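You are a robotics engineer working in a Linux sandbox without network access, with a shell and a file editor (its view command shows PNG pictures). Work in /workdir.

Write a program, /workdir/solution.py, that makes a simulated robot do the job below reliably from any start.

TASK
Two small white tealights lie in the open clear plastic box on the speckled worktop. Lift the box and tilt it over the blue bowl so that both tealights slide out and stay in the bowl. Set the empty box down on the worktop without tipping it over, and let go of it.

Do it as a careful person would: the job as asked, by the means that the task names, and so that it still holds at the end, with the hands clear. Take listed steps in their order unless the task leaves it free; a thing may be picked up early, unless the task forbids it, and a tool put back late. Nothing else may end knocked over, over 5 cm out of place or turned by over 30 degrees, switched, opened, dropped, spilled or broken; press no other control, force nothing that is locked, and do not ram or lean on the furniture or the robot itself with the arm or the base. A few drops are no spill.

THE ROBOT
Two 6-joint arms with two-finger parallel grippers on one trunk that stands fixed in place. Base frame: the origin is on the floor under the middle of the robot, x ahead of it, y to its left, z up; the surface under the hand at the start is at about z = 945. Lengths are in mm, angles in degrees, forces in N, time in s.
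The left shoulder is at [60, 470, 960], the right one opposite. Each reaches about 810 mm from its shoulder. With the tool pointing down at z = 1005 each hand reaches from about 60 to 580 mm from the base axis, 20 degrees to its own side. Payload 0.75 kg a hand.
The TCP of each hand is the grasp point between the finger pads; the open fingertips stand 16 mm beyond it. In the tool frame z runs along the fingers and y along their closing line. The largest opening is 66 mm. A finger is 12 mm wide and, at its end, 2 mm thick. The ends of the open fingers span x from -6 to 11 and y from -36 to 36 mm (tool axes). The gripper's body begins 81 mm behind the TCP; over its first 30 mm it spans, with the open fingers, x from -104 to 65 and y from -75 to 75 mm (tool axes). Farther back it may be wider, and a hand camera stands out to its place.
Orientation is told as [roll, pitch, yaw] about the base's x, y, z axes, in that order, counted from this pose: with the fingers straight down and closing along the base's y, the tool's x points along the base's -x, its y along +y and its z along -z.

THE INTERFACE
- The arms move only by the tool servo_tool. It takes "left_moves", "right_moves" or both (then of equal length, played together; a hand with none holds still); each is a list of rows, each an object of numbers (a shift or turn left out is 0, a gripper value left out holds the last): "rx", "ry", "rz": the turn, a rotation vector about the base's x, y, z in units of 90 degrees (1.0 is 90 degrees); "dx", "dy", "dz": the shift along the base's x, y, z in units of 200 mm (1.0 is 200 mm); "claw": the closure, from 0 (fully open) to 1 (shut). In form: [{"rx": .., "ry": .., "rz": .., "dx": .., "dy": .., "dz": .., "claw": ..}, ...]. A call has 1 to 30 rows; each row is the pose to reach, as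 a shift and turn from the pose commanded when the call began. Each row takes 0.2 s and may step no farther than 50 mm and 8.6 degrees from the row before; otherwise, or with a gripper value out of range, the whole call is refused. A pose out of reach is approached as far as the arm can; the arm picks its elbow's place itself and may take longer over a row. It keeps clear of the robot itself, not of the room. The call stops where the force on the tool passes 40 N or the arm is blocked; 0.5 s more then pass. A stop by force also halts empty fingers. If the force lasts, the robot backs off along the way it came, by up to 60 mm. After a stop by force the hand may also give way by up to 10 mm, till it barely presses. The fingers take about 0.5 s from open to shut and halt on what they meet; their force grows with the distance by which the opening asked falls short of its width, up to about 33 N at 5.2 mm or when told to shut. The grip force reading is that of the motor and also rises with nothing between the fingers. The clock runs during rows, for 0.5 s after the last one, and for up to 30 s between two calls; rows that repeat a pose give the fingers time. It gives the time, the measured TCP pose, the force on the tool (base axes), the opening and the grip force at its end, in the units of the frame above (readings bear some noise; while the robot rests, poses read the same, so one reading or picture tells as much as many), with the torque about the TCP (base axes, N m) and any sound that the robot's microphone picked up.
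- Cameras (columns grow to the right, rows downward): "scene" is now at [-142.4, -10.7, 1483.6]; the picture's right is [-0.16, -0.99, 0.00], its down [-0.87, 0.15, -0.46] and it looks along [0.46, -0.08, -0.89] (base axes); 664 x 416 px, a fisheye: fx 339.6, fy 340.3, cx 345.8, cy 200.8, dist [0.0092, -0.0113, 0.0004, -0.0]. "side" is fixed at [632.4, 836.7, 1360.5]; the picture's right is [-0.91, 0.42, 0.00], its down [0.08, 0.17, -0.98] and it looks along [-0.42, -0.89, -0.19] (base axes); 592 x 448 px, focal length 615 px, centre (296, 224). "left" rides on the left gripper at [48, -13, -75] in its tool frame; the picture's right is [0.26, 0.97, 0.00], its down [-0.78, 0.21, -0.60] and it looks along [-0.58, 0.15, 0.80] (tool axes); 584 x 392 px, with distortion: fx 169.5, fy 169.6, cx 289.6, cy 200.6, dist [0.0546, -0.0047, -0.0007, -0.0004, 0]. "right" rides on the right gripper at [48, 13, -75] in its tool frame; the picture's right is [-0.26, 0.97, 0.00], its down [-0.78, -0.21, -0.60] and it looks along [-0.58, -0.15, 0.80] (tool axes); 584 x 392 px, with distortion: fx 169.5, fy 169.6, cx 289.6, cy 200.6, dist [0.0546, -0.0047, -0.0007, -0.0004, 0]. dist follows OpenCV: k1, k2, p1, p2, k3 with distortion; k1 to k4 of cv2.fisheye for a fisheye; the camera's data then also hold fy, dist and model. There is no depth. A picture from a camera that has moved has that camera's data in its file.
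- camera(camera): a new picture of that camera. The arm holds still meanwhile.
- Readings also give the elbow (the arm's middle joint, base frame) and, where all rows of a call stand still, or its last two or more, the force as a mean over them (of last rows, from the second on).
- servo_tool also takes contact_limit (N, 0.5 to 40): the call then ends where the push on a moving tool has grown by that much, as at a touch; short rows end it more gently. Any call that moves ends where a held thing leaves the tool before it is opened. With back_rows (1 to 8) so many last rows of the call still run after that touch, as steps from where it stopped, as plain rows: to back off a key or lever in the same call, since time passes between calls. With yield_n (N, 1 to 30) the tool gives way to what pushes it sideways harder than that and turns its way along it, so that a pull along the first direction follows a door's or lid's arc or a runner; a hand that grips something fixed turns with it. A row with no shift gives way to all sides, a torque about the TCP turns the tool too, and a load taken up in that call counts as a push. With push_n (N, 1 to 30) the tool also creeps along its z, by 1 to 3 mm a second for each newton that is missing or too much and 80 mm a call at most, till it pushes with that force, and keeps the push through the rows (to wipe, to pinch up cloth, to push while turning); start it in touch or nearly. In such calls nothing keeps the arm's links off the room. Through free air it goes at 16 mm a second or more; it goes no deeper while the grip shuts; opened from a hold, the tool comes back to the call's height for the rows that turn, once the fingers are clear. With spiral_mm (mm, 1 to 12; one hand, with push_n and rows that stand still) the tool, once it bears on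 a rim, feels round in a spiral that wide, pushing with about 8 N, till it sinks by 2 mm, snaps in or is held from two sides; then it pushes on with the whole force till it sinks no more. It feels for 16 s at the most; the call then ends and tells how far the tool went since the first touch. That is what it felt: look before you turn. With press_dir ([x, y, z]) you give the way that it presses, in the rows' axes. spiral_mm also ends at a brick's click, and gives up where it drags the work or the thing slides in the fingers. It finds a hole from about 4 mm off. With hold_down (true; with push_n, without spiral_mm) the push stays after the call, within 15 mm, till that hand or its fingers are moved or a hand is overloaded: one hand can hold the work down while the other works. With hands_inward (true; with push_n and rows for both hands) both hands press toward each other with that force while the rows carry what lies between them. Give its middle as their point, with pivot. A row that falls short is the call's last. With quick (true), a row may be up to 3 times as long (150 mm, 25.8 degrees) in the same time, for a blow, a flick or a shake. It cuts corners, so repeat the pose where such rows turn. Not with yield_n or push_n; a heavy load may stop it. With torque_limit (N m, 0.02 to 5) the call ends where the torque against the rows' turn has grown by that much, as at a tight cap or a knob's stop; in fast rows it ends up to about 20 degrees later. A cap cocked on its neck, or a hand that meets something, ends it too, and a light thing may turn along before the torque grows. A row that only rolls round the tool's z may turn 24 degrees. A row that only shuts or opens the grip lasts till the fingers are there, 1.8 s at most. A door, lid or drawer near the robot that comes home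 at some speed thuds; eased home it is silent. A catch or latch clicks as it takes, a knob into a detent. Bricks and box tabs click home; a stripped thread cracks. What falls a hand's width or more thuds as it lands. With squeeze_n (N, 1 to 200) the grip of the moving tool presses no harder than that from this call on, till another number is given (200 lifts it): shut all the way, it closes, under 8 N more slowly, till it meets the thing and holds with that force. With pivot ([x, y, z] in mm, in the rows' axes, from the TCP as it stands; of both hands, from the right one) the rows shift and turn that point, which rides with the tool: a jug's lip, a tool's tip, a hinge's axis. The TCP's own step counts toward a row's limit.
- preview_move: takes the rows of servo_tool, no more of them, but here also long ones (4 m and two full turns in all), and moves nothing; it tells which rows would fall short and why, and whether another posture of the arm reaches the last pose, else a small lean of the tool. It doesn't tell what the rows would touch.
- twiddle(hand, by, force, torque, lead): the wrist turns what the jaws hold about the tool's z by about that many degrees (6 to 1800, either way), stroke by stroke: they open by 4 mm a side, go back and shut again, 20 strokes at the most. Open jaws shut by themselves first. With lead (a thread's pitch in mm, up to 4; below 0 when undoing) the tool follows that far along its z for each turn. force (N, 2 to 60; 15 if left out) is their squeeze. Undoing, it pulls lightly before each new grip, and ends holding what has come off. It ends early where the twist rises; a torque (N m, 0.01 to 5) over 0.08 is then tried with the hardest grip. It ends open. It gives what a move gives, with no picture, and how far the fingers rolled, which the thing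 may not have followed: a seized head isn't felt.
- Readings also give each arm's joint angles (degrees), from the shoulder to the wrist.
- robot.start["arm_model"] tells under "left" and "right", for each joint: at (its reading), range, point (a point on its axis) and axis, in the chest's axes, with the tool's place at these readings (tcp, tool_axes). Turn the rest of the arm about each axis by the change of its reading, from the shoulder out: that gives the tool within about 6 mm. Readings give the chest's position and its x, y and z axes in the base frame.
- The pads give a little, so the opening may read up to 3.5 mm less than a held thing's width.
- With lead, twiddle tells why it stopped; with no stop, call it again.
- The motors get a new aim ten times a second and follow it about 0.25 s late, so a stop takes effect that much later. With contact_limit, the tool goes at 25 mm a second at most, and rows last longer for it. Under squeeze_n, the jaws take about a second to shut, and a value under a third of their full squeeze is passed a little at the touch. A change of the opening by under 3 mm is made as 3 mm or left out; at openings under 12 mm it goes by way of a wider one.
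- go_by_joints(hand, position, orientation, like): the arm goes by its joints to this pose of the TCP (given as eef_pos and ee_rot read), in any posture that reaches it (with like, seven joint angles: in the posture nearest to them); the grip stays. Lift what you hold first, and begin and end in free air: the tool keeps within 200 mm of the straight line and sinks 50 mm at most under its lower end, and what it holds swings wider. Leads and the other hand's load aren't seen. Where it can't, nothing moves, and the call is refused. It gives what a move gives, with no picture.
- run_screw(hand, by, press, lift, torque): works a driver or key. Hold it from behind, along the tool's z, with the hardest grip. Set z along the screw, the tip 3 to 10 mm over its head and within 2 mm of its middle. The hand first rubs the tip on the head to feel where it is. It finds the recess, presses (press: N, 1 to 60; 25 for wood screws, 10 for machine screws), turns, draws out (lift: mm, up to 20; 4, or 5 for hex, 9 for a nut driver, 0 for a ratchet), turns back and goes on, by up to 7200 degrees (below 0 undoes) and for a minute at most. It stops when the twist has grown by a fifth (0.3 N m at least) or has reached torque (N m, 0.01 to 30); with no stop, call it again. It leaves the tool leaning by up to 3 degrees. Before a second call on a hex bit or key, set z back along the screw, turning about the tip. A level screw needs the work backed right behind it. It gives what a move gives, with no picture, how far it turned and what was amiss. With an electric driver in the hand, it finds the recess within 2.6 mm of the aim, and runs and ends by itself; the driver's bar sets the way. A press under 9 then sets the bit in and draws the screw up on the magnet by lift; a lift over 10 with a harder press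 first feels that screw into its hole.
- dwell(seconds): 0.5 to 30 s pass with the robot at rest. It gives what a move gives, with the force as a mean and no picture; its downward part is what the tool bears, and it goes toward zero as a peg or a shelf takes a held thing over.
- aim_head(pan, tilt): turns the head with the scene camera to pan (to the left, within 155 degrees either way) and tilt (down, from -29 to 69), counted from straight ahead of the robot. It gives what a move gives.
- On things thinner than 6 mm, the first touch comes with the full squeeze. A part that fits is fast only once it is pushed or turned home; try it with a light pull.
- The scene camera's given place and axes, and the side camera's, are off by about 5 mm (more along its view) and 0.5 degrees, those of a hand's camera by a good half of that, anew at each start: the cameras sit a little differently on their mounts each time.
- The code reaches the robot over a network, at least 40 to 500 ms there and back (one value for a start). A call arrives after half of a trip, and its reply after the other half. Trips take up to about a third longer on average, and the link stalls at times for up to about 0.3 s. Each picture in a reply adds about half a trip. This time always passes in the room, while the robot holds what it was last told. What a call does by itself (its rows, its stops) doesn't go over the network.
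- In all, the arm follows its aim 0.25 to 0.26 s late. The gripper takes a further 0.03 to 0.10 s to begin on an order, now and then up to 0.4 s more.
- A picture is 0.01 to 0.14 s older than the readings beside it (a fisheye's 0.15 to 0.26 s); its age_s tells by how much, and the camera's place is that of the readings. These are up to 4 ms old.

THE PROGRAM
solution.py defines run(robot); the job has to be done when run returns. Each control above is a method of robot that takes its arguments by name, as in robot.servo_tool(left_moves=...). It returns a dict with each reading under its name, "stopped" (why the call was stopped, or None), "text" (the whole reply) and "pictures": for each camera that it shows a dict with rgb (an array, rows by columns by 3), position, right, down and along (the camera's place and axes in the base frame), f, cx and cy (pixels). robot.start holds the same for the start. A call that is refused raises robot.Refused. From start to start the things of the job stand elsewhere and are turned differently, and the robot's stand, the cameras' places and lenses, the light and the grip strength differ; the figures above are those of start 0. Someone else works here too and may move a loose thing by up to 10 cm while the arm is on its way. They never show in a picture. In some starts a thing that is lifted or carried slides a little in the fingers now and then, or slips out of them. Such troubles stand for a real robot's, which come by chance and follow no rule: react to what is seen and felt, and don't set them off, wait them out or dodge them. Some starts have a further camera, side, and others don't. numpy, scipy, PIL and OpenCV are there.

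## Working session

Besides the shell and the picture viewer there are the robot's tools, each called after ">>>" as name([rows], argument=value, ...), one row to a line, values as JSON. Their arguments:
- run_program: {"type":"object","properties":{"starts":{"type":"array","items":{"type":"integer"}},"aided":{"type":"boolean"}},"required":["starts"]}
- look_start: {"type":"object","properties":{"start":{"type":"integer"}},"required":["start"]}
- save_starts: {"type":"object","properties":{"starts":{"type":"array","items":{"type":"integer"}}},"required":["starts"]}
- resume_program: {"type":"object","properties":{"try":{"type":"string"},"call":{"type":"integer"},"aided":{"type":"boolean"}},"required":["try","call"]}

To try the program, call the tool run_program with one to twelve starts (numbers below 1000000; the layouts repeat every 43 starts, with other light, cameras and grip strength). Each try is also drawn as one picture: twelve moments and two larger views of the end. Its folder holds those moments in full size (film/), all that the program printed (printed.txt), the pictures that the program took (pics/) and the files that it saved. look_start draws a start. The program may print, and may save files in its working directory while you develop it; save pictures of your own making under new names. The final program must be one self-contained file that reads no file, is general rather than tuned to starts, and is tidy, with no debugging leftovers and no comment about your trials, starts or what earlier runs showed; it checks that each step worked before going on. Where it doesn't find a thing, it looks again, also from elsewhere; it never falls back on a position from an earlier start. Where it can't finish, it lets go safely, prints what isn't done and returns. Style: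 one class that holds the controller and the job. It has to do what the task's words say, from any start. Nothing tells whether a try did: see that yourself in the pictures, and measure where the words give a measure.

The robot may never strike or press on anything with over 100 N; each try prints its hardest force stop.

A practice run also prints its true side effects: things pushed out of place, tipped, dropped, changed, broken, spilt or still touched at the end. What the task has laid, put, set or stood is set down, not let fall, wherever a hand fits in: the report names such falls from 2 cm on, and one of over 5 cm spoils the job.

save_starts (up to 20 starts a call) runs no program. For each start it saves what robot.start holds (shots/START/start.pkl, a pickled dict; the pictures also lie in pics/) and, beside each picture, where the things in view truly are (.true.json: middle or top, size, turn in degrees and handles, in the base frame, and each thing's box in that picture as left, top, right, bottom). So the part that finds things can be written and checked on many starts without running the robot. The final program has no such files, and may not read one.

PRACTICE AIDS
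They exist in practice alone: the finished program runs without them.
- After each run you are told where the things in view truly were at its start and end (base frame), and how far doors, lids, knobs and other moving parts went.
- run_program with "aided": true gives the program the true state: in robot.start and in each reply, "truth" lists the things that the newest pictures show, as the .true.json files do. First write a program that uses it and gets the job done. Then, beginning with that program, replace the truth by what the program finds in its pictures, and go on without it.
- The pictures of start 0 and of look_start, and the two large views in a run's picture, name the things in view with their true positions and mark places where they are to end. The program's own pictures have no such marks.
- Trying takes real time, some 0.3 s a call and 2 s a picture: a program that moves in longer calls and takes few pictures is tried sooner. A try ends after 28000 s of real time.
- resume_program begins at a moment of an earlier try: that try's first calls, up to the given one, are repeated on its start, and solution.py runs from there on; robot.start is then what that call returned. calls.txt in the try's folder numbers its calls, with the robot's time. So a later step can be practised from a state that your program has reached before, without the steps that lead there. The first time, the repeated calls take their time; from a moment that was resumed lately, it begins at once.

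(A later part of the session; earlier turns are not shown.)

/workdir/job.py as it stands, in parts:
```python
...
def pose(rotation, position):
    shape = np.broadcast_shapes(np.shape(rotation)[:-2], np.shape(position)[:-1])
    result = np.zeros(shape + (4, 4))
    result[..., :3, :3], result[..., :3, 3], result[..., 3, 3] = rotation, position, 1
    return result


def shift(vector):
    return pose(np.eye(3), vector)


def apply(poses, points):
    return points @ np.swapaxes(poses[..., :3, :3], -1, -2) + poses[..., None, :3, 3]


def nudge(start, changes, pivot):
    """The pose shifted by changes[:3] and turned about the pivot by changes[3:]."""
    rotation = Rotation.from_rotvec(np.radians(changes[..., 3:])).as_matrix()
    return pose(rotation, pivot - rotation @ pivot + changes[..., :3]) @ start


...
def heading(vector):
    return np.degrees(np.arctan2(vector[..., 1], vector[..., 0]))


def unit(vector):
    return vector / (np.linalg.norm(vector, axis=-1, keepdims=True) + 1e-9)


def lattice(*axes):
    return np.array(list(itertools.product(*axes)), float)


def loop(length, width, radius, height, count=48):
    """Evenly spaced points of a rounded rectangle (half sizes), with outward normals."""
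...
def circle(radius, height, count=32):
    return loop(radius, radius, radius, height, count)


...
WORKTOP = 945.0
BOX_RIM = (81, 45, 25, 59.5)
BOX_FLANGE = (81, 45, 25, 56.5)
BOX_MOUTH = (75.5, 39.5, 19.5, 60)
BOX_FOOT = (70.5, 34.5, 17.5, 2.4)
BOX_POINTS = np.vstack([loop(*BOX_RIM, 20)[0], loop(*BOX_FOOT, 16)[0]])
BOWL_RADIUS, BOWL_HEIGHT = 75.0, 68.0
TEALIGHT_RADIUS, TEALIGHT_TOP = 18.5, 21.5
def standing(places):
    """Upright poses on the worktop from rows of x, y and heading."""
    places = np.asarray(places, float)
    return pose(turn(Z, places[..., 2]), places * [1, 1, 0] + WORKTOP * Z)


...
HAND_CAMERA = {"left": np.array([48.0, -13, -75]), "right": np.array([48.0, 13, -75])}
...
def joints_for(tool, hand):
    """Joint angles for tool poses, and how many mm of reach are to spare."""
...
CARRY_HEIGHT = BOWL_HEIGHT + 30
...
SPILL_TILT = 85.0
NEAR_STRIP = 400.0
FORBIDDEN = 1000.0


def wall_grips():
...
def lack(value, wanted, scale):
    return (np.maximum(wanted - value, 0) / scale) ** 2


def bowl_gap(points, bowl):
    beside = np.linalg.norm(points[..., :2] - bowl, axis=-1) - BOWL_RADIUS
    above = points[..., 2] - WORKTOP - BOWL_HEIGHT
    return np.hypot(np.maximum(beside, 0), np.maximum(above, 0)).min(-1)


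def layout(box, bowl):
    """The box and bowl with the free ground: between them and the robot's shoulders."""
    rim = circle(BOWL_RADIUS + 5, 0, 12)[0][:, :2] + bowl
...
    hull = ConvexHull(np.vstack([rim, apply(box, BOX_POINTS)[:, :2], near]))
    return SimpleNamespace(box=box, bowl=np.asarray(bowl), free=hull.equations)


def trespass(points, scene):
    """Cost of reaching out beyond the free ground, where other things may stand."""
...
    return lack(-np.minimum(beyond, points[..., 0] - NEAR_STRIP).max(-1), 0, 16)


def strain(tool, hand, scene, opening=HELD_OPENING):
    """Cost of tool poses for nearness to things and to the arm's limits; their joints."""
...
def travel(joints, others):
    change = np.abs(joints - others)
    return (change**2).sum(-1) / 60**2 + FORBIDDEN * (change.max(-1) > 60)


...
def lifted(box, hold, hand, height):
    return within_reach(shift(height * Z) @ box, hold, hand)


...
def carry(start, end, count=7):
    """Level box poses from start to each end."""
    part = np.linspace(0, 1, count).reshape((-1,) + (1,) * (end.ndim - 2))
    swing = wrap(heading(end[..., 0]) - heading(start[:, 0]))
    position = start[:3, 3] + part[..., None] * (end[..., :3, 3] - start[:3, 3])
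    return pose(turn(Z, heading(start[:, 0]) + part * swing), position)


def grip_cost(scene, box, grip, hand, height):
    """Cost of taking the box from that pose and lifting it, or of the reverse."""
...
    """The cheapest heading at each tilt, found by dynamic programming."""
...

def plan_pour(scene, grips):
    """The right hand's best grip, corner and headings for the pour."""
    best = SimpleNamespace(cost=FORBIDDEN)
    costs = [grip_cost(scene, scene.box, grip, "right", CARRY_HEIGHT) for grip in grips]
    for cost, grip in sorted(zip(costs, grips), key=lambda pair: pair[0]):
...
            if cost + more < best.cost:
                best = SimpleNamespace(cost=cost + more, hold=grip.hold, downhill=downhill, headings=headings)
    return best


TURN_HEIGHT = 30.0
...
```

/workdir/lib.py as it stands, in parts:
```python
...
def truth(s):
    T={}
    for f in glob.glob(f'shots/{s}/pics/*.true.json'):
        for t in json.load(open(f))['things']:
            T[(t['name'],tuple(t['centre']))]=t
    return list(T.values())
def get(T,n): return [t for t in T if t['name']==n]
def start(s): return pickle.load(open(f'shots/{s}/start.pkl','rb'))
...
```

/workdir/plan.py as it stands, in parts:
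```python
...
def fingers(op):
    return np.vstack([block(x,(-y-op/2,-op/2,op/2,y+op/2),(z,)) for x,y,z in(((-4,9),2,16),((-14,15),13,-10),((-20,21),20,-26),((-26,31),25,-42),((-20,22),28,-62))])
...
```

```bash
cd /workdir && python3 - <<'E'
s=open('job.py').read()
a=s.index('def plan_pour(')
s=s[:a]+'''def plan_pour(scene, grips, limit=FORBIDDEN):
    """The right hand's best grip, corner and headings for the pour, if cheaper than limit."""
    best = SimpleNamespace(cost=limit, hold=None)
    costs = [grip_cost(scene, scene.box, grip, "right", CARRY_HEIGHT) for grip in grips]
    for cost, grip in sorted(zip(costs, grips), key=lambda pair: pair[0]):
        for downhill in grip.downhills if cost < best.cost else ():
            more, headings = plan_tilt(scene, grip.hold, downhill)
            if cost + more < best.cost:
                best = SimpleNamespace(cost=cost + more, hold=grip.hold, downhill=downhill)
    return best


def plan_turn(scene, grips, limit):
    """A hand, grip and new stand for the box that make the whole job cheaper than limit."""
    best = SimpleNamespace(cost=limit, hold=None)
    takes = [(grip_cost(scene, scene.box, grip, hand, TURN_HEIGHT), hand, grip)
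             for hand in SHOULDER for grip in grips]
    takes = sorted(takes, key=lambda take: take[0])[:8]
    radial, facing = heading(scene.box[:3, 3] - SHOULDER["right"]), heading(scene.box[:, 0])
    for dx, dy, off in lattice((0, -20, -40), (0, -20), (-30, -15, 0, -45, 15)):
        swing = (radial + off - facing + 90) % 180 - 90
        stand = standing([*(scene.box[:2, 3] + (dx, dy)), facing + swing])
        for cost, hand, grip in takes:
            way = carry(*(lifted(box, grip.hold, hand, TURN_HEIGHT) for box in (scene.box, stand)))
            points = apply(way, BOX_POINTS)
            more, joints = strain(way @ grip.hold, hand, scene)
            more += lack(bowl_gap(points, scene.bowl), 25, 5) + trespass(points, scene)
            cost += 0.3 * more.sum() + travel(joints[1:], joints[:-1]).sum()
            cost += TURN_COST + np.hypot(dx, dy) / 20 + grip_cost(scene, stand, grip, hand, TURN_HEIGHT)
            if cost < best.cost:
                pour = plan_pour(layout(stand, scene.bowl), grips, best.cost - cost)
                if pour.hold is not None:
                    best = SimpleNamespace(cost=cost + pour.cost, hand=hand, hold=grip.hold, stand=stand)
    return best


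def towards_reach(tool, hand, pivot, wanted):
    """The tool pose, leant towards the shoulder about the pivot until enough reach is to spare."""
    axis = unit(np.cross(pivot - SHOULDER[hand], Z))
    options = nudge(tool, np.outer(np.arange(0, 46, 1.5), np.r_[0, 0, 0, axis]), pivot)
    return options[np.minimum(joints_for(options, hand)[1], wanted).argmax()]


def look_at(target, axes, hand, distance=215):
    """A tool pose with about these axes whose camera sees the target beyond the fingers."""
    position = target - axes @ (distance * unit(np.array([-0.15, 0, 1])) + HAND_CAMERA[hand])
    return towards_reach(pose(axes, position), hand, target, 30)


# ---------------------------------------------------------------- seeing

BLURS = (2.4, 1.4, 0.85)


def make_view(picture, covers=()):
    """A picture with its camera and edge maps; covers are convex bodies that hide things."""
    left, _, right = np.linalg.svd([picture[key] for key in ("right", "down", "along")])
    view = SimpleNamespace(
        position=np.asarray(picture["position"], float),
        axes=left @ right,
        focal=np.array([picture["f"], picture.get("fy", picture["f"])]),
        centre=np.array([picture["cx"], picture["cy"]]),
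        dist=picture.get("dist", np.zeros(5)),
        fisheye=picture.get("model") == "fisheye",
        rgb=picture["rgb"].astype(np.float32),
        edges={},
    )
    view.open = np.ones(view.rgb.shape[:2], np.float32)
    view.open[:4] = 0
    for body in covers:
        corners = np.clip(project(view, body), -2000, 2000).astype(np.int32)
        cv2.fillConvexPoly(view.open, cv2.convexHull(corners), 0)
    for blur in BLURS:
        logs = np.log(cv2.GaussianBlur(view.rgb, (0, 0), blur) + 8)
        view.cool = logs[..., 2] - logs[..., 0]
        maps = []
        for channel, floor in ((view.cool, 0.012), (logs[..., 2], 0.03)):
            slope = np.dstack([cv2.Sobel(channel, -1, 1, 0), cv2.Sobel(channel, -1, 0, 1)]) * blur / 8
            maps.append(slope / np.sqrt((slope**2).sum(-1, keepdims=True) + floor**2))
        view.edges[blur] = np.dstack(maps) * view.open[..., None]
    return view


def project(view, points):
    local = (points - view.position) @ view.axes.T
    k = view.dist
    if view.fisheye:
        radius = np.hypot(local[..., :1], local[..., 1:2]) + 1e-9
        angle = np.arctan2(radius, local[..., 2:])
        flat = local[..., :2] / radius * angle * np.polyval([*k[::-1], 1], angle**2)
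    else:
        flat = local[..., :2] / np.maximum(local[..., 2:], 1e-3)
        square = np.minimum((flat**2).sum(-1, keepdims=True), 7)
        flat = flat * np.polyval([k[4], k[1], k[0], 1], square)
    return flat * view.focal + view.centre


def sample(image, pixels):
    rows = pixels.reshape(-1, pixels.shape[-2], 2).astype(np.float32)
    return cv2.remap(image, rows, None, cv2.INTER_LINEAR).reshape(pixels.shape[:-1] + image.shape[2:])


def steps(view, blur, poses, curve):
    """Along a curve: how clearly its inside is bluer, is brighter, and differs at all."""
    points = apply(poses, curve[0])
    normals = curve[1] @ np.swapaxes(poses[..., :3, :3], -1, -2)
    pixels = project(view, points)
    side = (np.cross(np.gradient(points, axis=-2), normals) * (view.position - points)).sum(-1)
    inward = unit(np.gradient(pixels, axis=-2))[..., ::-1] * [-1, 1] * np.sign(side)[..., None]
    slopes = sample(view.edges[blur], pixels).reshape(side.shape + (2, 2))
    size = np.hypot(slopes[..., 0], slopes[..., 1]) + 1e-6
    step = (slopes @ inward[..., None])[..., 0] ** 3 / size**2
    return step[..., 0], step[..., 1], np.abs(step[..., 1]) - 0.42 * size[..., 1]


def facing(view, poses, curve, taper=0.17):
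    """How squarely a tapering wall shows its outside at a curve, and from how far above."""
    eye = (view.position - poses[..., None, :3, 3]) @ poses[..., :3, :3]
    sight = unit(eye - curve[0])
    return (sight * curve[1]).sum(-1) - taper * sight[..., 2], sight[..., 2]


def box_match(view, blur, boxes, count=64):
    """How well the picture's edges follow the outline of the box in each pose."""
    rim, foot = loop(*BOX_RIM, count), loop(*BOX_FOOT, count)
    mouth = loop(*BOX_MOUTH, count)

    def outline(curve):
        cool, bright, edge = steps(view, blur, boxes, curve)
        return cool + 0.5 * bright + 0.5 * edge

    def hidden_side(curve):
        square, above = facing(view, boxes, curve)
        return 0.5 + 0.5 * np.tanh(square * np.sign(above) / 0.08)

    near = hidden_side(rim)
    total = (1 - near) * outline(rim) + hidden_side(foot) * outline(foot)
    total += near * 0.3 * (outline(loop(*BOX_FLANGE, count)) - outline(mouth))
    total = total.sum(-1)
    change = np.diff(np.sign(facing(view, boxes, foot, 0.1)[0]), axis=-1, append=np.nan)[..., :-1]
    part = np.linspace(0.1, 0.8, max(3, count // 8))[:, None]
    for index in (change.argmax(-1) + 1, change.argmin(-1)):
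        low, high = foot[0][index, None], mouth[0][index, None]
        total += outline((low + part * (high - low), foot[1][index, None] + 0 * part)).sum(-1)
    return total / count


def disc_match(view, blur, poses):
    """How well edges follow the top of a tealight that stands at each pose."""
    cool, _, edge = steps(view, blur, poses, circle(TEALIGHT_RADIUS, TEALIGHT_TOP))
    return (edge + 0.3 * np.abs(cool)).mean(-1)


def search(score, spread, prior, samples=(900, 400, 250)):
    """The best change, from coarse to fine; the rows of spread are its likely directions."""
    random = np.random.default_rng(0)
    size = len(spread)
    best = np.zeros(size)
    for blur, count, width in zip(BLURS, samples, (1.2, 0.45, 0.2)):
        mean, covariance = best, width**2 * np.eye(size)
        for _ in range(5):
            trials = np.vstack([best, random.multivariate_normal(mean, covariance, count)])
            values = score(blur, trials @ spread) - prior * (trials**2).sum(-1)
            elite = trials[np.argsort(-values)[: count // 12]]
            best, mean, covariance = elite[0], elite.mean(0), 0.3 * covariance + 0.7 * np.cov(elite.T)
    return best @ spread, values.max()


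def find_box(view):
    """The pose of the upright box on the worktop, and how well it matches."""
    places = lattice(range(280, 720, 10), range(-340, 260, 10), range(0, 180, 12))
    rough = np.concatenate([box_match(view, BLURS[0], standing(part), 24)
                            for part in np.array_split(places, 12)])
    found = []
    for _ in range(6):
        place = places[rough.argmax()]
        apart = np.abs(places - place)
        rough[(apart[:, :2].max(1) < 15) & (np.minimum(apart[:, 2], 180 - apart[:, 2]) < 20)] = -1
        change, value = search(lambda blur, c: box_match(view, blur, standing(place + c)),
                               np.diag([5.0, 5, 6]), 0, (60, 60, 60))
        found.append((standing(place + change), value))
    return max(found, key=lambda pair: pair[1])


def find_bowl(view):
    """The middle of the bowl, from the blue band under its near rim, and how well it matches."""
    blue = np.clip((view.cool - np.median(view.cool) - 0.3) / 0.4, 0, 1)
    rim = circle(BOWL_RADIUS - 1, BOWL_HEIGHT, 48)

    def match(blur, places):
        bowls = shift(np.c_[places, np.full(len(places), WORKTOP)])
        near = np.clip(4 * facing(view, bowls, rim, 0.3)[0], 0, 1)
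        wall, inside = (sample(blue, project(view, apply(bowls, rim[0] * scale)))
                        for scale in ((0.97, 0.97, 0.83), (0.85, 0.85, 1)))
        cool, _, edge = steps(view, blur, bowls, rim)
        return (near * (wall - inside) * (1 - cool) + 0.3 * (1 - near) * (edge + cool)).mean(-1)

    places = lattice(range(280, 760, 6), range(-460, 260, 6))
    place = places[match(BLURS[0], places).argmax()]
    change, value = search(lambda blur, c: match(blur, place + c), np.diag([4.0, 4]), 0, (60, 60, 60))
    return place + change, value


def fit_standing_box(view, box, tcp, guess, spread):
    """The shift, and turn about the TCP, by which a hand's camera sees the box off its place."""
    spots = shift(np.array([[30.0, 0, 0], [-30, 0, 0]]))

    def score(blur, change):
        boxes = nudge(box, guess + change, tcp)
        return box_match(view, blur, boxes) + 0.4 * disc_match(view, blur, boxes[:, None] @ spots).sum(-1)

    change, value = search(score, np.diag(spread), 0.004)
    return guess + change, value


def fit_held_box(view, box, tool):
    """The shift, and turn about the TCP, by which the head sees the held box off its place."""
    spread = np.zeros((6, 6))
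    spread[:3, :3] = np.diag([8.0, 8, 6])
    spread[3:, 3:] = (tool[:3, :3] * [3, 8, 3]).T  # The box pivots most easily between the pads.
    return search(lambda blur, c: box_match(view, blur, nudge(box, c, tool[:3, 3])), spread, 0.01)
'''
s=s.replace('NEAR_STRIP = 400.0\n','NEAR_STRIP = 400.0\nTURN_HEIGHT = 30.0\nTURN_COST = 12.0\n')
open('job.py','w').write(s)
E
cat > t18.py <<'E'
from job import *
from lib import truth,get,start
import time
E=[];t=time.time()
for s in range(0,60):
    v=make_view(start(s)['pictures']['scene']);T=truth(s);b=get(T,'food box')[0];w=get(T,'cereal bowl')[0]
    B,sb=find_box(v);W,sw=find_bowl(v)
    E.append([*(B[:2,3]-b['centre'][:2]),(heading(B[:,0])-b['yaw']+90)%180-90,sb,*(W-w['centre'][:2]),sw])
E=np.array(E);np.set_printoptions(precision=2,suppress=True,linewidth=150)
print(E.mean(0),E.std(0),E.min(0),E.max(0),sep='\n');D=E[:,4:6]-E[:,:2];print('rel',D.mean(0),D.std(0),abs(D).max(0),(time.time()-t)/60)
E
python3 t18.py
```

```text
[ 4.16 -2.94 -0.23  1.99  5.69 -0.28  0.84]
[ 7.08 27.59  1.36  0.18  7.54  5.95  0.04]
[ -17.05 -210.75   -2.75    1.16  -17.65  -14.34    0.76]
[16.96 12.33  5.09  2.21 21.41 11.43  0.91]
rel [1.53 2.65] [ 3.2  25.73] [ 18.84 199.71] 4.685858162244161
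```

```bash
cd /workdir && cat job.py
```

```text
"""Pour two tealights out of a clear box into a blue bowl, then set the box down.

The right hand pinches one wall of the box and pours over an opposite corner.
Where it can't reach the box, the left hand first turns the box towards it.
Poses are 4 x 4 matrices in the base frame; lengths are in mm, angles in degrees.
A box pose has its origin in the middle of the bottom and x along the long side.
"""
import itertools
from types import SimpleNamespace

import cv2
import numpy as np
from scipy.spatial import ConvexHull
from scipy.spatial.transform import Rotation

# ---------------------------------------------------------------- geometry

X, Y, Z = np.eye(3)


def turn(axis, angle):
    """Rotation matrices about one axis."""
    angle = np.radians(angle)
    vectors = np.multiply.outer(angle, axis).reshape(-1, 3)
    return Rotation.from_rotvec(vectors).as_matrix().reshape(np.shape(angle) + (3, 3))


def pose(rotation, position):
    shape = np.broadcast_shapes(np.shape(rotation)[:-2], np.shape(position)[:-1])
    result = np.zeros(shape + (4, 4))
    result[..., :3, :3], result[..., :3, 3], result[..., 3, 3] = rotation, position, 1
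    return result


def shift(vector):
    return pose(np.eye(3), vector)


def apply(poses, points):
    return points @ np.swapaxes(poses[..., :3, :3], -1, -2) + poses[..., None, :3, 3]


def nudge(start, changes, pivot):
    """The pose shifted by changes[:3] and turned about the pivot by changes[3:]."""
    rotation = Rotation.from_rotvec(np.radians(changes[..., 3:])).as_matrix()
    return pose(rotation, pivot - rotation @ pivot + changes[..., :3]) @ start


def difference(start, end):
    """Shift and rotation vector that lead from one pose to another."""
    rotation = Rotation.from_matrix(end[:3, :3] @ start[:3, :3].T)
    return end[:3, 3] - start[:3, 3], np.degrees(rotation.as_rotvec())


def line(start, end, step=25, angle=6):
    """Poses on the straight way, without the first."""
    move, spin = difference(start, end)
    count = int(max(np.linalg.norm(move) / step, np.linalg.norm(spin) / angle)) + 1
    part = np.arange(1, count + 1)[:, None] / count
    rotation = Rotation.from_rotvec(np.radians(part * spin)).as_matrix()
    return pose(rotation @ start[:3, :3], start[:3, 3] + part * move)


def wrap(angle):
    return (angle + 180) % 360 - 180


def heading(vector):
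    return np.degrees(np.arctan2(vector[..., 1], vector[..., 0]))


def unit(vector):
    return vector / (np.linalg.norm(vector, axis=-1, keepdims=True) + 1e-9)


def lattice(*axes):
    return np.array(list(itertools.product(*axes)), float)


def loop(length, width, radius, height, count=48):
    """Evenly spaced points of a rounded rectangle (half sizes), with outward normals."""
    angles = np.linspace(0, 2 * np.pi, 401) + 1e-3
    normals = np.c_[np.cos(angles), np.sin(angles)]
    points = np.sign(normals) * [length - radius, width - radius] + radius * normals
    run = np.r_[0, np.cumsum(np.linalg.norm(np.diff(points, axis=0), axis=1))]
    at = (np.arange(count) + 0.5) * run[-1] / count
    x, y, angle = (np.interp(at, run, v) for v in (*points.T, angles))
    return np.c_[x, y, 0 * x + height], np.c_[np.cos(angle), np.sin(angle), 0 * x]


def circle(radius, height, count=32):
    return loop(radius, radius, radius, height, count)


# ---------------------------------------------------------------- the things

WORKTOP = 945.0
BOX_RIM = (81, 45, 25, 59.5)
BOX_FLANGE = (81, 45, 25, 56.5)
BOX_MOUTH = (75.5, 39.5, 19.5, 60)
BOX_FOOT = (70.5, 34.5, 17.5, 2.4)
BOX_POINTS = np.vstack([loop(*BOX_RIM, 20)[0], loop(*BOX_FOOT, 16)[0]])
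BOWL_RADIUS, BOWL_HEIGHT = 75.0, 68.0
TEALIGHT_RADIUS, TEALIGHT_TOP = 18.5, 21.5


def standing(places):
    """Upright poses on the worktop from rows of x, y and heading."""
    places = np.asarray(places, float)
    return pose(turn(Z, places[..., 2]), places * [1, 1, 0] + WORKTOP * Z)


# ---------------------------------------------------------------- the arms

SHOULDER = {"left": np.array([60.0, 470, 960]), "right": np.array([60.0, -470, 960])}
UPPER_ARM, FOREARM, WRIST_TO_TCP = 305.9, 300.0, 200.0
ELBOW_OFFSET = np.degrees(np.arctan2(60, 300))
TOOL_DOWN = np.diag([-1.0, 1, -1])
HAND_CAMERA = {"left": np.array([48.0, -13, -75]), "right": np.array([48.0, 13, -75])}
# Friction: how far each joint's aim has to swing before the joint reverses.
JOINT_PLAY = np.array([0.3, 2.0, 0.9, 0.4, 0.45, 0.4])

HAND_PARTS = [
    lattice((-18, 22), (-75, -38, 0, 38, 75), (-97, -78)),
    lattice((42, 64), (-23, 23), (-92, -72)),
    lattice((-112, -75, -40), (-23, 23), (-136, -96)),
    lattice((-36, 36), (-36, 36), (-97, -140, -185, -235)),
]


def finger_parts(opening):
    sections = (((-4, 9), 2, 16), ((-14, 15), 13, -10), ((-26, 31), 25, -42), ((-20, 22), 28, -62))
    finger = np.vstack([lattice(x, (opening / 2, opening / 2 + y), (z,)) for x, y, z in sections])
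    return [finger, finger * [1, -1, 1]]


def joints_for(tool, hand):
    """Joint angles for tool poses, and how many mm of reach are to spare."""
    axes = tool[..., :3, :3]
    wrist = tool[..., :3, 3] - WRIST_TO_TCP * axes[..., 2] - SHOULDER[hand]
    span = np.linalg.norm(wrist, axis=-1)
    cosine = (span**2 - UPPER_ARM**2 - FOREARM**2) / (2 * UPPER_ARM * FOREARM)
    bend = np.arccos(np.clip(cosine, -1, 1))
    lean = np.arccos(wrist[..., 2] / span)
    lean -= np.arctan2(FOREARM * np.sin(bend), UPPER_ARM + FOREARM * np.cos(bend))
    waist, lean, bend = heading(wrist), np.degrees(lean), np.degrees(bend)
    forearm = turn(Z, waist) @ turn(Y, lean + bend - 90)
    m = np.swapaxes(forearm, -1, -2) @ (axes[..., ::-1] * [1, 1, -1])
    roll = np.degrees(np.arctan2(m[..., 1, 0], -m[..., 2, 0]))
    pitch = np.degrees(np.arccos(np.clip(m[..., 0, 0], -1, 1)))
    twist = np.degrees(np.arctan2(m[..., 0, 1], m[..., 0, 2]))
    joints = [waist, lean - ELBOW_OFFSET, bend + ELBOW_OFFSET, roll, pitch, twist]
    return np.stack(joints, -1), UPPER_ARM + FOREARM - span


def tool_for(joints, hand):
    waist, shoulder, elbow, roll, pitch, twist = np.moveaxis(joints, -1, 0)
    upper = turn(Z, waist) @ turn(Y, shoulder + ELBOW_OFFSET - 90)
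    forearm = upper @ turn(Y, elbow - ELBOW_OFFSET)
    end = forearm @ turn(X, roll) @ turn(Y, pitch) @ turn(X, twist)
    tip = UPPER_ARM * upper[..., 0] + FOREARM * forearm[..., 0] + WRIST_TO_TCP * end[..., 0]
    return pose(end[..., ::-1] * [-1, 1, 1], SHOULDER[hand] + tip)


# ---------------------------------------------------------------- planning

HELD_OPENING, APPROACH_OPENING, FULL_OPENING = 4.0, 40.0, 66.0
CARRY_HEIGHT = BOWL_HEIGHT + 30
NEAR_LOOK = 60.0
TILTS = np.array([0.0, 15, 30, 45, 60, 75, 90, 105, 118, 130])
HEADINGS = np.arange(-180, 180, 10.0)
DOWNHILLS = (25, 52, 128, 155, -25, -52, -128, -155)
SPILL_TILT = 85.0
NEAR_STRIP = 400.0
TURN_HEIGHT = 30.0
TURN_COST = 12.0
FORBIDDEN = 1000.0


def wall_grips():
    """Pinches on the four walls, each with the far corners that it can pour over."""
    # Slope of the tool along the wall, offset from the wall's middle, cost of a tight fit.
    on_short = ((0, 0, 1), (10, 4, 1), (20, 7, 1.5), (28, 9, 4))
    on_long = ((0, 0, 0), (15, 0, 0), (30, 0, 0), (38, -2, 0.5), (45, -2, 3))
    grips = []
    for wall, way in itertools.product(range(4), (1, -1)):
        out = turn(Z, 90 * wall) @ X
        along = way * np.cross(Z, out)
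        up = turn(np.cross(Z, out), 8) @ Z
        away = [d for d in DOWNHILLS if turn(Z, d) @ X @ out < 0]
        for slope, offset, cost in on_long if wall % 2 else on_short:
            sin, cos = np.sin(np.radians(slope)), np.cos(np.radians(slope))
            z, x = sin * along - cos * up, -sin * up - cos * along
            place = out * BOX_MOUTH[wall % 2] + along * offset + (BOX_RIM[3] - 11) * Z
            hold = pose(np.stack([x, np.cross(z, x), z], 1), place)
            body = apply(hold, np.vstack(HAND_PARTS + finger_parts(HELD_OPENING)))
            clear = [d for d in away if distance(body, outflow(d)) > 28]
            grips.append(SimpleNamespace(hold=hold, cost=cost, downhills=clear))
    return grips


def distance(points, others):
    return np.linalg.norm(points[:, None] - others, axis=-1).min()


def outflow(downhill):
    """Where the middles of the tealights pass on their way out over a corner."""
    return lattice((15, 35, 55), (22, 40), (30, 55, 80)) * np.sign(turn(Z, downhill) @ X + Z)


def pour_poses(bowl, hold, downhill, tilt, towards):
    """Box poses with the box's direction downhill tilted down and in the heading towards."""
    rotation = turn(Z, towards) @ turn(Y, tilt) @ turn(Z, -downhill)
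    slope = turn(Z, downhill) @ X
    pair = np.array([42, 26, BOX_RIM[3]]) * np.sign(slope + Z)
    spout = pair + slope * ((BOX_POINTS - pair) @ slope).max()
    middle = BOX_RIM[3] / 2 * Z
    share = np.interp(tilt, (30, 90), (0, 1))[..., None]
    anchor = (rotation @ (middle + share * (spout - middle))[..., None])[..., 0]
    # The tealights fly on a little, so the spout stays short of the bowl's middle.
    position = np.array([*bowl, 0]) - 20 * share * (turn(Z, towards) @ X) - anchor
    clearance = np.interp(tilt, (0, 60, 90, 105, 120), (30, 28, 15, 7, 3))
    lowest = (rotation[..., 2, :] @ BOX_POINTS.T).min(-1)
    position[..., 2] = WORKTOP + BOWL_HEIGHT + clearance - lowest
    box = pose(rotation, position)
    return np.where((tilt < SPILL_TILT)[..., None, None], within_reach(box, hold, "right"), box)


def lack(value, wanted, scale):
    return (np.maximum(wanted - value, 0) / scale) ** 2


def bowl_gap(points, bowl):
    beside = np.linalg.norm(points[..., :2] - bowl, axis=-1) - BOWL_RADIUS
    above = points[..., 2] - WORKTOP - BOWL_HEIGHT
    return np.hypot(np.maximum(beside, 0), np.maximum(above, 0)).min(-1)


def layout(box, bowl):
    """The box and bowl with the free ground: between them and the robot's shoulders."""
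    rim = circle(BOWL_RADIUS + 5, 0, 12)[0][:, :2] + bowl
    near = [SHOULDER["left"][:2], SHOULDER["right"][:2], (NEAR_STRIP, SHOULDER["left"][1])]
    hull = ConvexHull(np.vstack([rim, apply(box, BOX_POINTS)[:, :2], near]))
    return SimpleNamespace(box=box, bowl=np.asarray(bowl), free=hull.equations)


def trespass(points, scene):
    """Cost of reaching out beyond the free ground, where other things may stand."""
    beyond = (points[..., :2] @ scene.free[:, :2].T + scene.free[:, 2]).max(-1)
    return lack(-np.minimum(beyond, points[..., 0] - NEAR_STRIP).max(-1), 0, 16)


def strain(tool, hand, scene, opening=HELD_OPENING):
    """Cost of tool poses for nearness to things and to the arm's limits; their joints."""
    joints, spare = joints_for(tool, hand)
    body = apply(tool, np.vstack(HAND_PARTS))
    whole = np.concatenate([body, apply(tool, np.vstack(finger_parts(opening)))], -2)
    gap, height = bowl_gap(whole, scene.bowl), body[..., 2].min(-1) - WORKTOP
    pitch, rolls = joints[..., 4], np.abs(joints[..., [3, 5]]).max(-1)
    cost = lack(gap, 30, 8) + lack(height, 45, 10) + 2 * trespass(whole, scene) + lack(spare, 30, 8)
    cost += lack(pitch, 22, 5) + lack(-pitch, -108, 4) + lack(-rolls, -150, 7)
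    barred = (gap < 12) | (height < 22) | (spare < 10) | (pitch > 119) | (rolls > 172)
    return cost + FORBIDDEN * barred, joints


def travel(joints, others):
    change = np.abs(joints - others)
    return (change**2).sum(-1) / 60**2 + FORBIDDEN * (change.max(-1) > 60)


def within_reach(box, hold, hand):
    """Box poses drawn towards the shoulder as far as the arm's reach demands."""
    tool = box @ hold
    wrist = tool[..., :3, 3] - WRIST_TO_TCP * tool[..., :3, 2] - SHOULDER[hand]
    level = wrist * [1, 1, 0]
    reach = np.sqrt(np.maximum((UPPER_ARM + FOREARM - 32) ** 2 - wrist[..., 2] ** 2, 0))
    excess = np.maximum(np.linalg.norm(level, axis=-1) - reach, 0)
    return shift(-excess[..., None] * unit(level)) @ box


def lifted(box, hold, hand, height):
    return within_reach(shift(height * Z) @ box, hold, hand)


def near_look(tool, hand):
    """The tool pose just before a grip, with the fingertips still above the rim."""
    return within_reach(tool @ shift(-NEAR_LOOK * Z), np.eye(4), hand)


def carry(start, end, count=7):
    """Level box poses from start to each end."""
    part = np.linspace(0, 1, count).reshape((-1,) + (1,) * (end.ndim - 2))
    swing = wrap(heading(end[..., 0]) - heading(start[:, 0]))
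    position = start[:3, 3] + part[..., None] * (end[..., :3, 3] - start[:3, 3])
    return pose(turn(Z, heading(start[:, 0]) + part * swing), position)


def grip_cost(scene, box, grip, hand, height):
    """Cost of taking the box from that pose and lifting it, or of the reverse."""
    tool = box @ grip.hold
    cost = strain(np.array([tool, near_look(tool, hand)]), hand, scene, APPROACH_OPENING)[0]
    rise = np.array([lifted(box, grip.hold, hand, h) for h in (height / 3, height * 2 / 3, height)])
    brush = lack(bowl_gap(apply(rise, BOX_POINTS), scene.bowl), 18, 5)
    return grip.cost + cost @ (2, 0.5) + (0.4 * strain(rise @ grip.hold, hand, scene)[0] + brush).sum()


def plan_tilt(scene, hold, downhill):
    """The cheapest heading at each tilt, found by dynamic programming."""
    boxes = pour_poses(scene.bowl, hold, downhill, TILTS[:, None], HEADINGS[None])
    cost, joints = strain(boxes @ hold, "right", scene)
    cost += trespass(apply(boxes, BOX_POINTS), scene)
    cost += lack(-np.linalg.norm(boxes[..., :2, 3] - scene.bowl, axis=-1), -70, 40)
    way = carry(lifted(scene.box, hold, "right", CARRY_HEIGHT), boxes[0])
    way_cost, way_joints = strain(way @ hold, "right", scene)
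    way_cost += trespass(apply(way, BOX_POINTS), scene)
    total = 0.5 * way_cost.sum(0) + travel(way_joints[1:], way_joints[:-1]).sum(0)
    swing = np.abs(wrap(HEADINGS[:, None] - HEADINGS))
    parents = []
    for i in range(1, len(TILTS)):
        steps = total + travel(joints[i][:, None], joints[i - 1]) + FORBIDDEN * (swing > 30)
        steps += 0.3 * (swing / (30 if TILTS[i] <= 90 else 15)) ** 2
        parents.append(steps.argmin(1))
        total = steps.min(1) + 0.5 * cost[i]
    chosen = [total.argmin()]
    for parent in reversed(parents):
        chosen.insert(0, parent[chosen[0]])
    return total.min(), np.degrees(np.unwrap(np.radians(HEADINGS[chosen])))


def plan_pour(scene, grips, limit=FORBIDDEN):
    """The right hand's best grip, corner and headings for the pour, if cheaper than limit."""
    best = SimpleNamespace(cost=limit, hold=None)
    costs = [grip_cost(scene, scene.box, grip, "right", CARRY_HEIGHT) for grip in grips]
    for cost, grip in sorted(zip(costs, grips), key=lambda pair: pair[0]):
        for downhill in grip.downhills if cost < best.cost else ():
            more, headings = plan_tilt(scene, grip.hold, downhill)
            if cost + more < best.cost:
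                best = SimpleNamespace(cost=cost + more, hold=grip.hold, downhill=downhill)
    return best


def plan_turn(scene, grips, limit):
    """A hand, grip and new stand for the box that make the whole job cheaper than limit."""
    best = SimpleNamespace(cost=limit, hold=None)
    takes = [(grip_cost(scene, scene.box, grip, hand, TURN_HEIGHT), hand, grip)
             for hand in SHOULDER for grip in grips]
    takes = sorted(takes, key=lambda take: take[0])[:8]
    radial, facing = heading(scene.box[:3, 3] - SHOULDER["right"]), heading(scene.box[:, 0])
    for dx, dy, off in lattice((0, -20, -40), (0, -20), (-30, -15, 0, -45, 15)):
        swing = (radial + off - facing + 90) % 180 - 90
        stand = standing([*(scene.box[:2, 3] + (dx, dy)), facing + swing])
        for cost, hand, grip in takes:
            way = carry(*(lifted(box, grip.hold, hand, TURN_HEIGHT) for box in (scene.box, stand)))
            points = apply(way, BOX_POINTS)
            more, joints = strain(way @ grip.hold, hand, scene)
            more += lack(bowl_gap(points, scene.bowl), 25, 5) + trespass(points, scene)
            cost += 0.3 * more.sum() + travel(joints[1:], joints[:-1]).sum()
            cost += TURN_COST + np.hypot(dx, dy) / 20 + grip_cost(scene, stand, grip, hand, TURN_HEIGHT)
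            if cost < best.cost:
                pour = plan_pour(layout(stand, scene.bowl), grips, best.cost - cost)
                if pour.hold is not None:
                    best = SimpleNamespace(cost=cost + pour.cost, hand=hand, hold=grip.hold, stand=stand)
    return best


def towards_reach(tool, hand, pivot, wanted):
    """The tool pose, leant towards the shoulder about the pivot until enough reach is to spare."""
    axis = unit(np.cross(pivot - SHOULDER[hand], Z))
    options = nudge(tool, np.outer(np.arange(0, 46, 1.5), np.r_[0, 0, 0, axis]), pivot)
    return options[np.minimum(joints_for(options, hand)[1], wanted).argmax()]


def look_at(target, axes, hand, distance=215):
    """A tool pose with about these axes whose camera sees the target beyond the fingers."""
    position = target - axes @ (distance * unit(np.array([-0.15, 0, 1])) + HAND_CAMERA[hand])
    return towards_reach(pose(axes, position), hand, target, 30)


# ---------------------------------------------------------------- seeing

BLURS = (2.4, 1.4, 0.85)


def make_view(picture, covers=()):
    """A picture with its camera and edge maps; covers are convex bodies that hide things."""
    left, _, right = np.linalg.svd([picture[key] for key in ("right", "down", "along")])
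    view = SimpleNamespace(
        position=np.asarray(picture["position"], float),
        axes=left @ right,
        focal=np.array([picture["f"], picture.get("fy", picture["f"])]),
        centre=np.array([picture["cx"], picture["cy"]]),
        dist=picture.get("dist", np.zeros(5)),
        fisheye=picture.get("model") == "fisheye",
        rgb=picture["rgb"].astype(np.float32),
        edges={},
    )
    view.open = np.ones(view.rgb.shape[:2], np.float32)
    view.open[:4] = 0
    for body in covers:
        corners = np.clip(project(view, body), -2000, 2000).astype(np.int32)
        cv2.fillConvexPoly(view.open, cv2.convexHull(corners), 0)
    for blur in BLURS:
        logs = np.log(cv2.GaussianBlur(view.rgb, (0, 0), blur) + 8)
        view.cool = logs[..., 2] - logs[..., 0]
        maps = []
        for channel, floor in ((view.cool, 0.012), (logs[..., 2], 0.03)):
            slope = np.dstack([cv2.Sobel(channel, -1, 1, 0), cv2.Sobel(channel, -1, 0, 1)]) * blur / 8
            maps.append(slope / np.sqrt((slope**2).sum(-1, keepdims=True) + floor**2))
        view.edges[blur] = np.dstack(maps) * view.open[..., None]
    return view


def project(view, points):
    local = (points - view.position) @ view.axes.T
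    k = view.dist
    if view.fisheye:
        radius = np.hypot(local[..., :1], local[..., 1:2]) + 1e-9
        angle = np.arctan2(radius, local[..., 2:])
        flat = local[..., :2] / radius * angle * np.polyval([*k[::-1], 1], angle**2)
    else:
        flat = local[..., :2] / np.maximum(local[..., 2:], 1e-3)
        square = np.minimum((flat**2).sum(-1, keepdims=True), 7)
        flat = flat * np.polyval([k[4], k[1], k[0], 1], square)
    return flat * view.focal + view.centre


def sample(image, pixels):
    rows = pixels.reshape(-1, pixels.shape[-2], 2).astype(np.float32)
    return cv2.remap(image, rows, None, cv2.INTER_LINEAR).reshape(pixels.shape[:-1] + image.shape[2:])


def steps(view, blur, poses, curve):
    """Along a curve: how clearly its inside is bluer, is brighter, and differs at all."""
    points = apply(poses, curve[0])
    normals = curve[1] @ np.swapaxes(poses[..., :3, :3], -1, -2)
    pixels = project(view, points)
    side = (np.cross(np.gradient(points, axis=-2), normals) * (view.position - points)).sum(-1)
    inward = unit(np.gradient(pixels, axis=-2))[..., ::-1] * [-1, 1] * np.sign(side)[..., None]
    slopes = sample(view.edges[blur], pixels).reshape(side.shape + (2, 2))
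    size = np.hypot(slopes[..., 0], slopes[..., 1]) + 1e-6
    step = (slopes @ inward[..., None])[..., 0] ** 3 / size**2
    return step[..., 0], step[..., 1], np.abs(step[..., 1]) - 0.42 * size[..., 1]


def facing(view, poses, curve, taper=0.17):
    """How squarely a tapering wall shows its outside at a curve, and from how far above."""
    eye = (view.position - poses[..., None, :3, 3]) @ poses[..., :3, :3]
    sight = unit(eye - curve[0])
    return (sight * curve[1]).sum(-1) - taper * sight[..., 2], sight[..., 2]


def box_match(view, blur, boxes, count=64):
    """How well the picture's edges follow the outline of the box in each pose."""
    rim, foot = loop(*BOX_RIM, count), loop(*BOX_FOOT, count)
    mouth = loop(*BOX_MOUTH, count)

    def outline(curve):
        cool, bright, edge = steps(view, blur, boxes, curve)
        return cool + 0.5 * bright + 0.5 * edge

    def hidden_side(curve):
        square, above = facing(view, boxes, curve)
        return 0.5 + 0.5 * np.tanh(square * np.sign(above) / 0.08)

    near = hidden_side(rim)
    total = (1 - near) * outline(rim) + hidden_side(foot) * outline(foot)
    total += near * 0.3 * (outline(loop(*BOX_FLANGE, count)) - outline(mouth))
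    total = total.sum(-1)
    change = np.diff(np.sign(facing(view, boxes, foot, 0.1)[0]), axis=-1, append=np.nan)[..., :-1]
    part = np.linspace(0.1, 0.8, max(3, count // 8))[:, None]
    for index in (change.argmax(-1) + 1, change.argmin(-1)):
        low, high = foot[0][index, None], mouth[0][index, None]
        total += outline((low + part * (high - low), foot[1][index, None] + 0 * part)).sum(-1)
    return total / count


def disc_match(view, blur, poses):
    """How well edges follow the top of a tealight that stands at each pose."""
    cool, _, edge = steps(view, blur, poses, circle(TEALIGHT_RADIUS, TEALIGHT_TOP))
    return (edge + 0.3 * np.abs(cool)).mean(-1)


def search(score, spread, prior, samples=(900, 400, 250)):
    """The best change, from coarse to fine; the rows of spread are its likely directions."""
    random = np.random.default_rng(0)
    size = len(spread)
    best = np.zeros(size)
    for blur, count, width in zip(BLURS, samples, (1.2, 0.45, 0.2)):
        mean, covariance = best, width**2 * np.eye(size)
        for _ in range(5):
            trials = np.vstack([best, random.multivariate_normal(mean, covariance, count)])
            values = score(blur, trials @ spread) - prior * (trials**2).sum(-1)
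            elite = trials[np.argsort(-values)[: count // 12]]
            best, mean, covariance = elite[0], elite.mean(0), 0.3 * covariance + 0.7 * np.cov(elite.T)
    return best @ spread, values.max()


def find_box(view):
    """The pose of the upright box on the worktop, and how well it matches."""
    places = lattice(range(280, 720, 10), range(-340, 260, 10), range(0, 180, 12))
    rough = np.concatenate([box_match(view, BLURS[0], standing(part), 24)
                            for part in np.array_split(places, 12)])
    found = []
    for _ in range(6):
        place = places[rough.argmax()]
        apart = np.abs(places - place)
        rough[(apart[:, :2].max(1) < 15) & (np.minimum(apart[:, 2], 180 - apart[:, 2]) < 20)] = -1
        change, value = search(lambda blur, c: box_match(view, blur, standing(place + c)),
                               np.diag([5.0, 5, 6]), 0, (60, 60, 60))
        found.append((standing(place + change), value))
    return max(found, key=lambda pair: pair[1])


def find_bowl(view):
    """The middle of the bowl, from the blue band under its near rim, and how well it matches."""
    blue = np.clip((view.cool - np.median(view.cool) - 0.3) / 0.4, 0, 1)
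    rim = circle(BOWL_RADIUS - 1, BOWL_HEIGHT, 48)

    def match(blur, places):
        bowls = shift(np.c_[places, np.full(len(places), WORKTOP)])
        near = np.clip(4 * facing(view, bowls, rim, 0.3)[0], 0, 1)
        wall, inside = (sample(blue, project(view, apply(bowls, rim[0] * scale)))
                        for scale in ((0.97, 0.97, 0.83), (0.85, 0.85, 1)))
        cool, _, edge = steps(view, blur, bowls, rim)
        return (near * (wall - inside) * (1 - cool) + 0.3 * (1 - near) * (edge + cool)).mean(-1)

    places = lattice(range(280, 760, 6), range(-460, 260, 6))
    place = places[match(BLURS[0], places).argmax()]
    change, value = search(lambda blur, c: match(blur, place + c), np.diag([4.0, 4]), 0, (60, 60, 60))
    return place + change, value


def fit_standing_box(view, box, tcp, guess, spread):
    """The shift, and turn about the TCP, by which a hand's camera sees the box off its place."""
    spots = shift(np.array([[30.0, 0, 0], [-30, 0, 0]]))

    def score(blur, change):
        boxes = nudge(box, guess + change, tcp)
        return box_match(view, blur, boxes) + 0.4 * disc_match(view, blur, boxes[:, None] @ spots).sum(-1)

    change, value = search(score, np.diag(spread), 0.004)
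    return guess + change, value


def fit_held_box(view, box, tool):
    """The shift, and turn about the TCP, by which the head sees the held box off its place."""
    spread = np.zeros((6, 6))
    spread[:3, :3] = np.diag([8.0, 8, 6])
    spread[3:, 3:] = (tool[:3, :3] * [3, 8, 3]).T  # The box pivots most easily between the pads.
    return search(lambda blur, c: box_match(view, blur, nudge(box, c, tool[:3, 3])), spread, 0.01)
```

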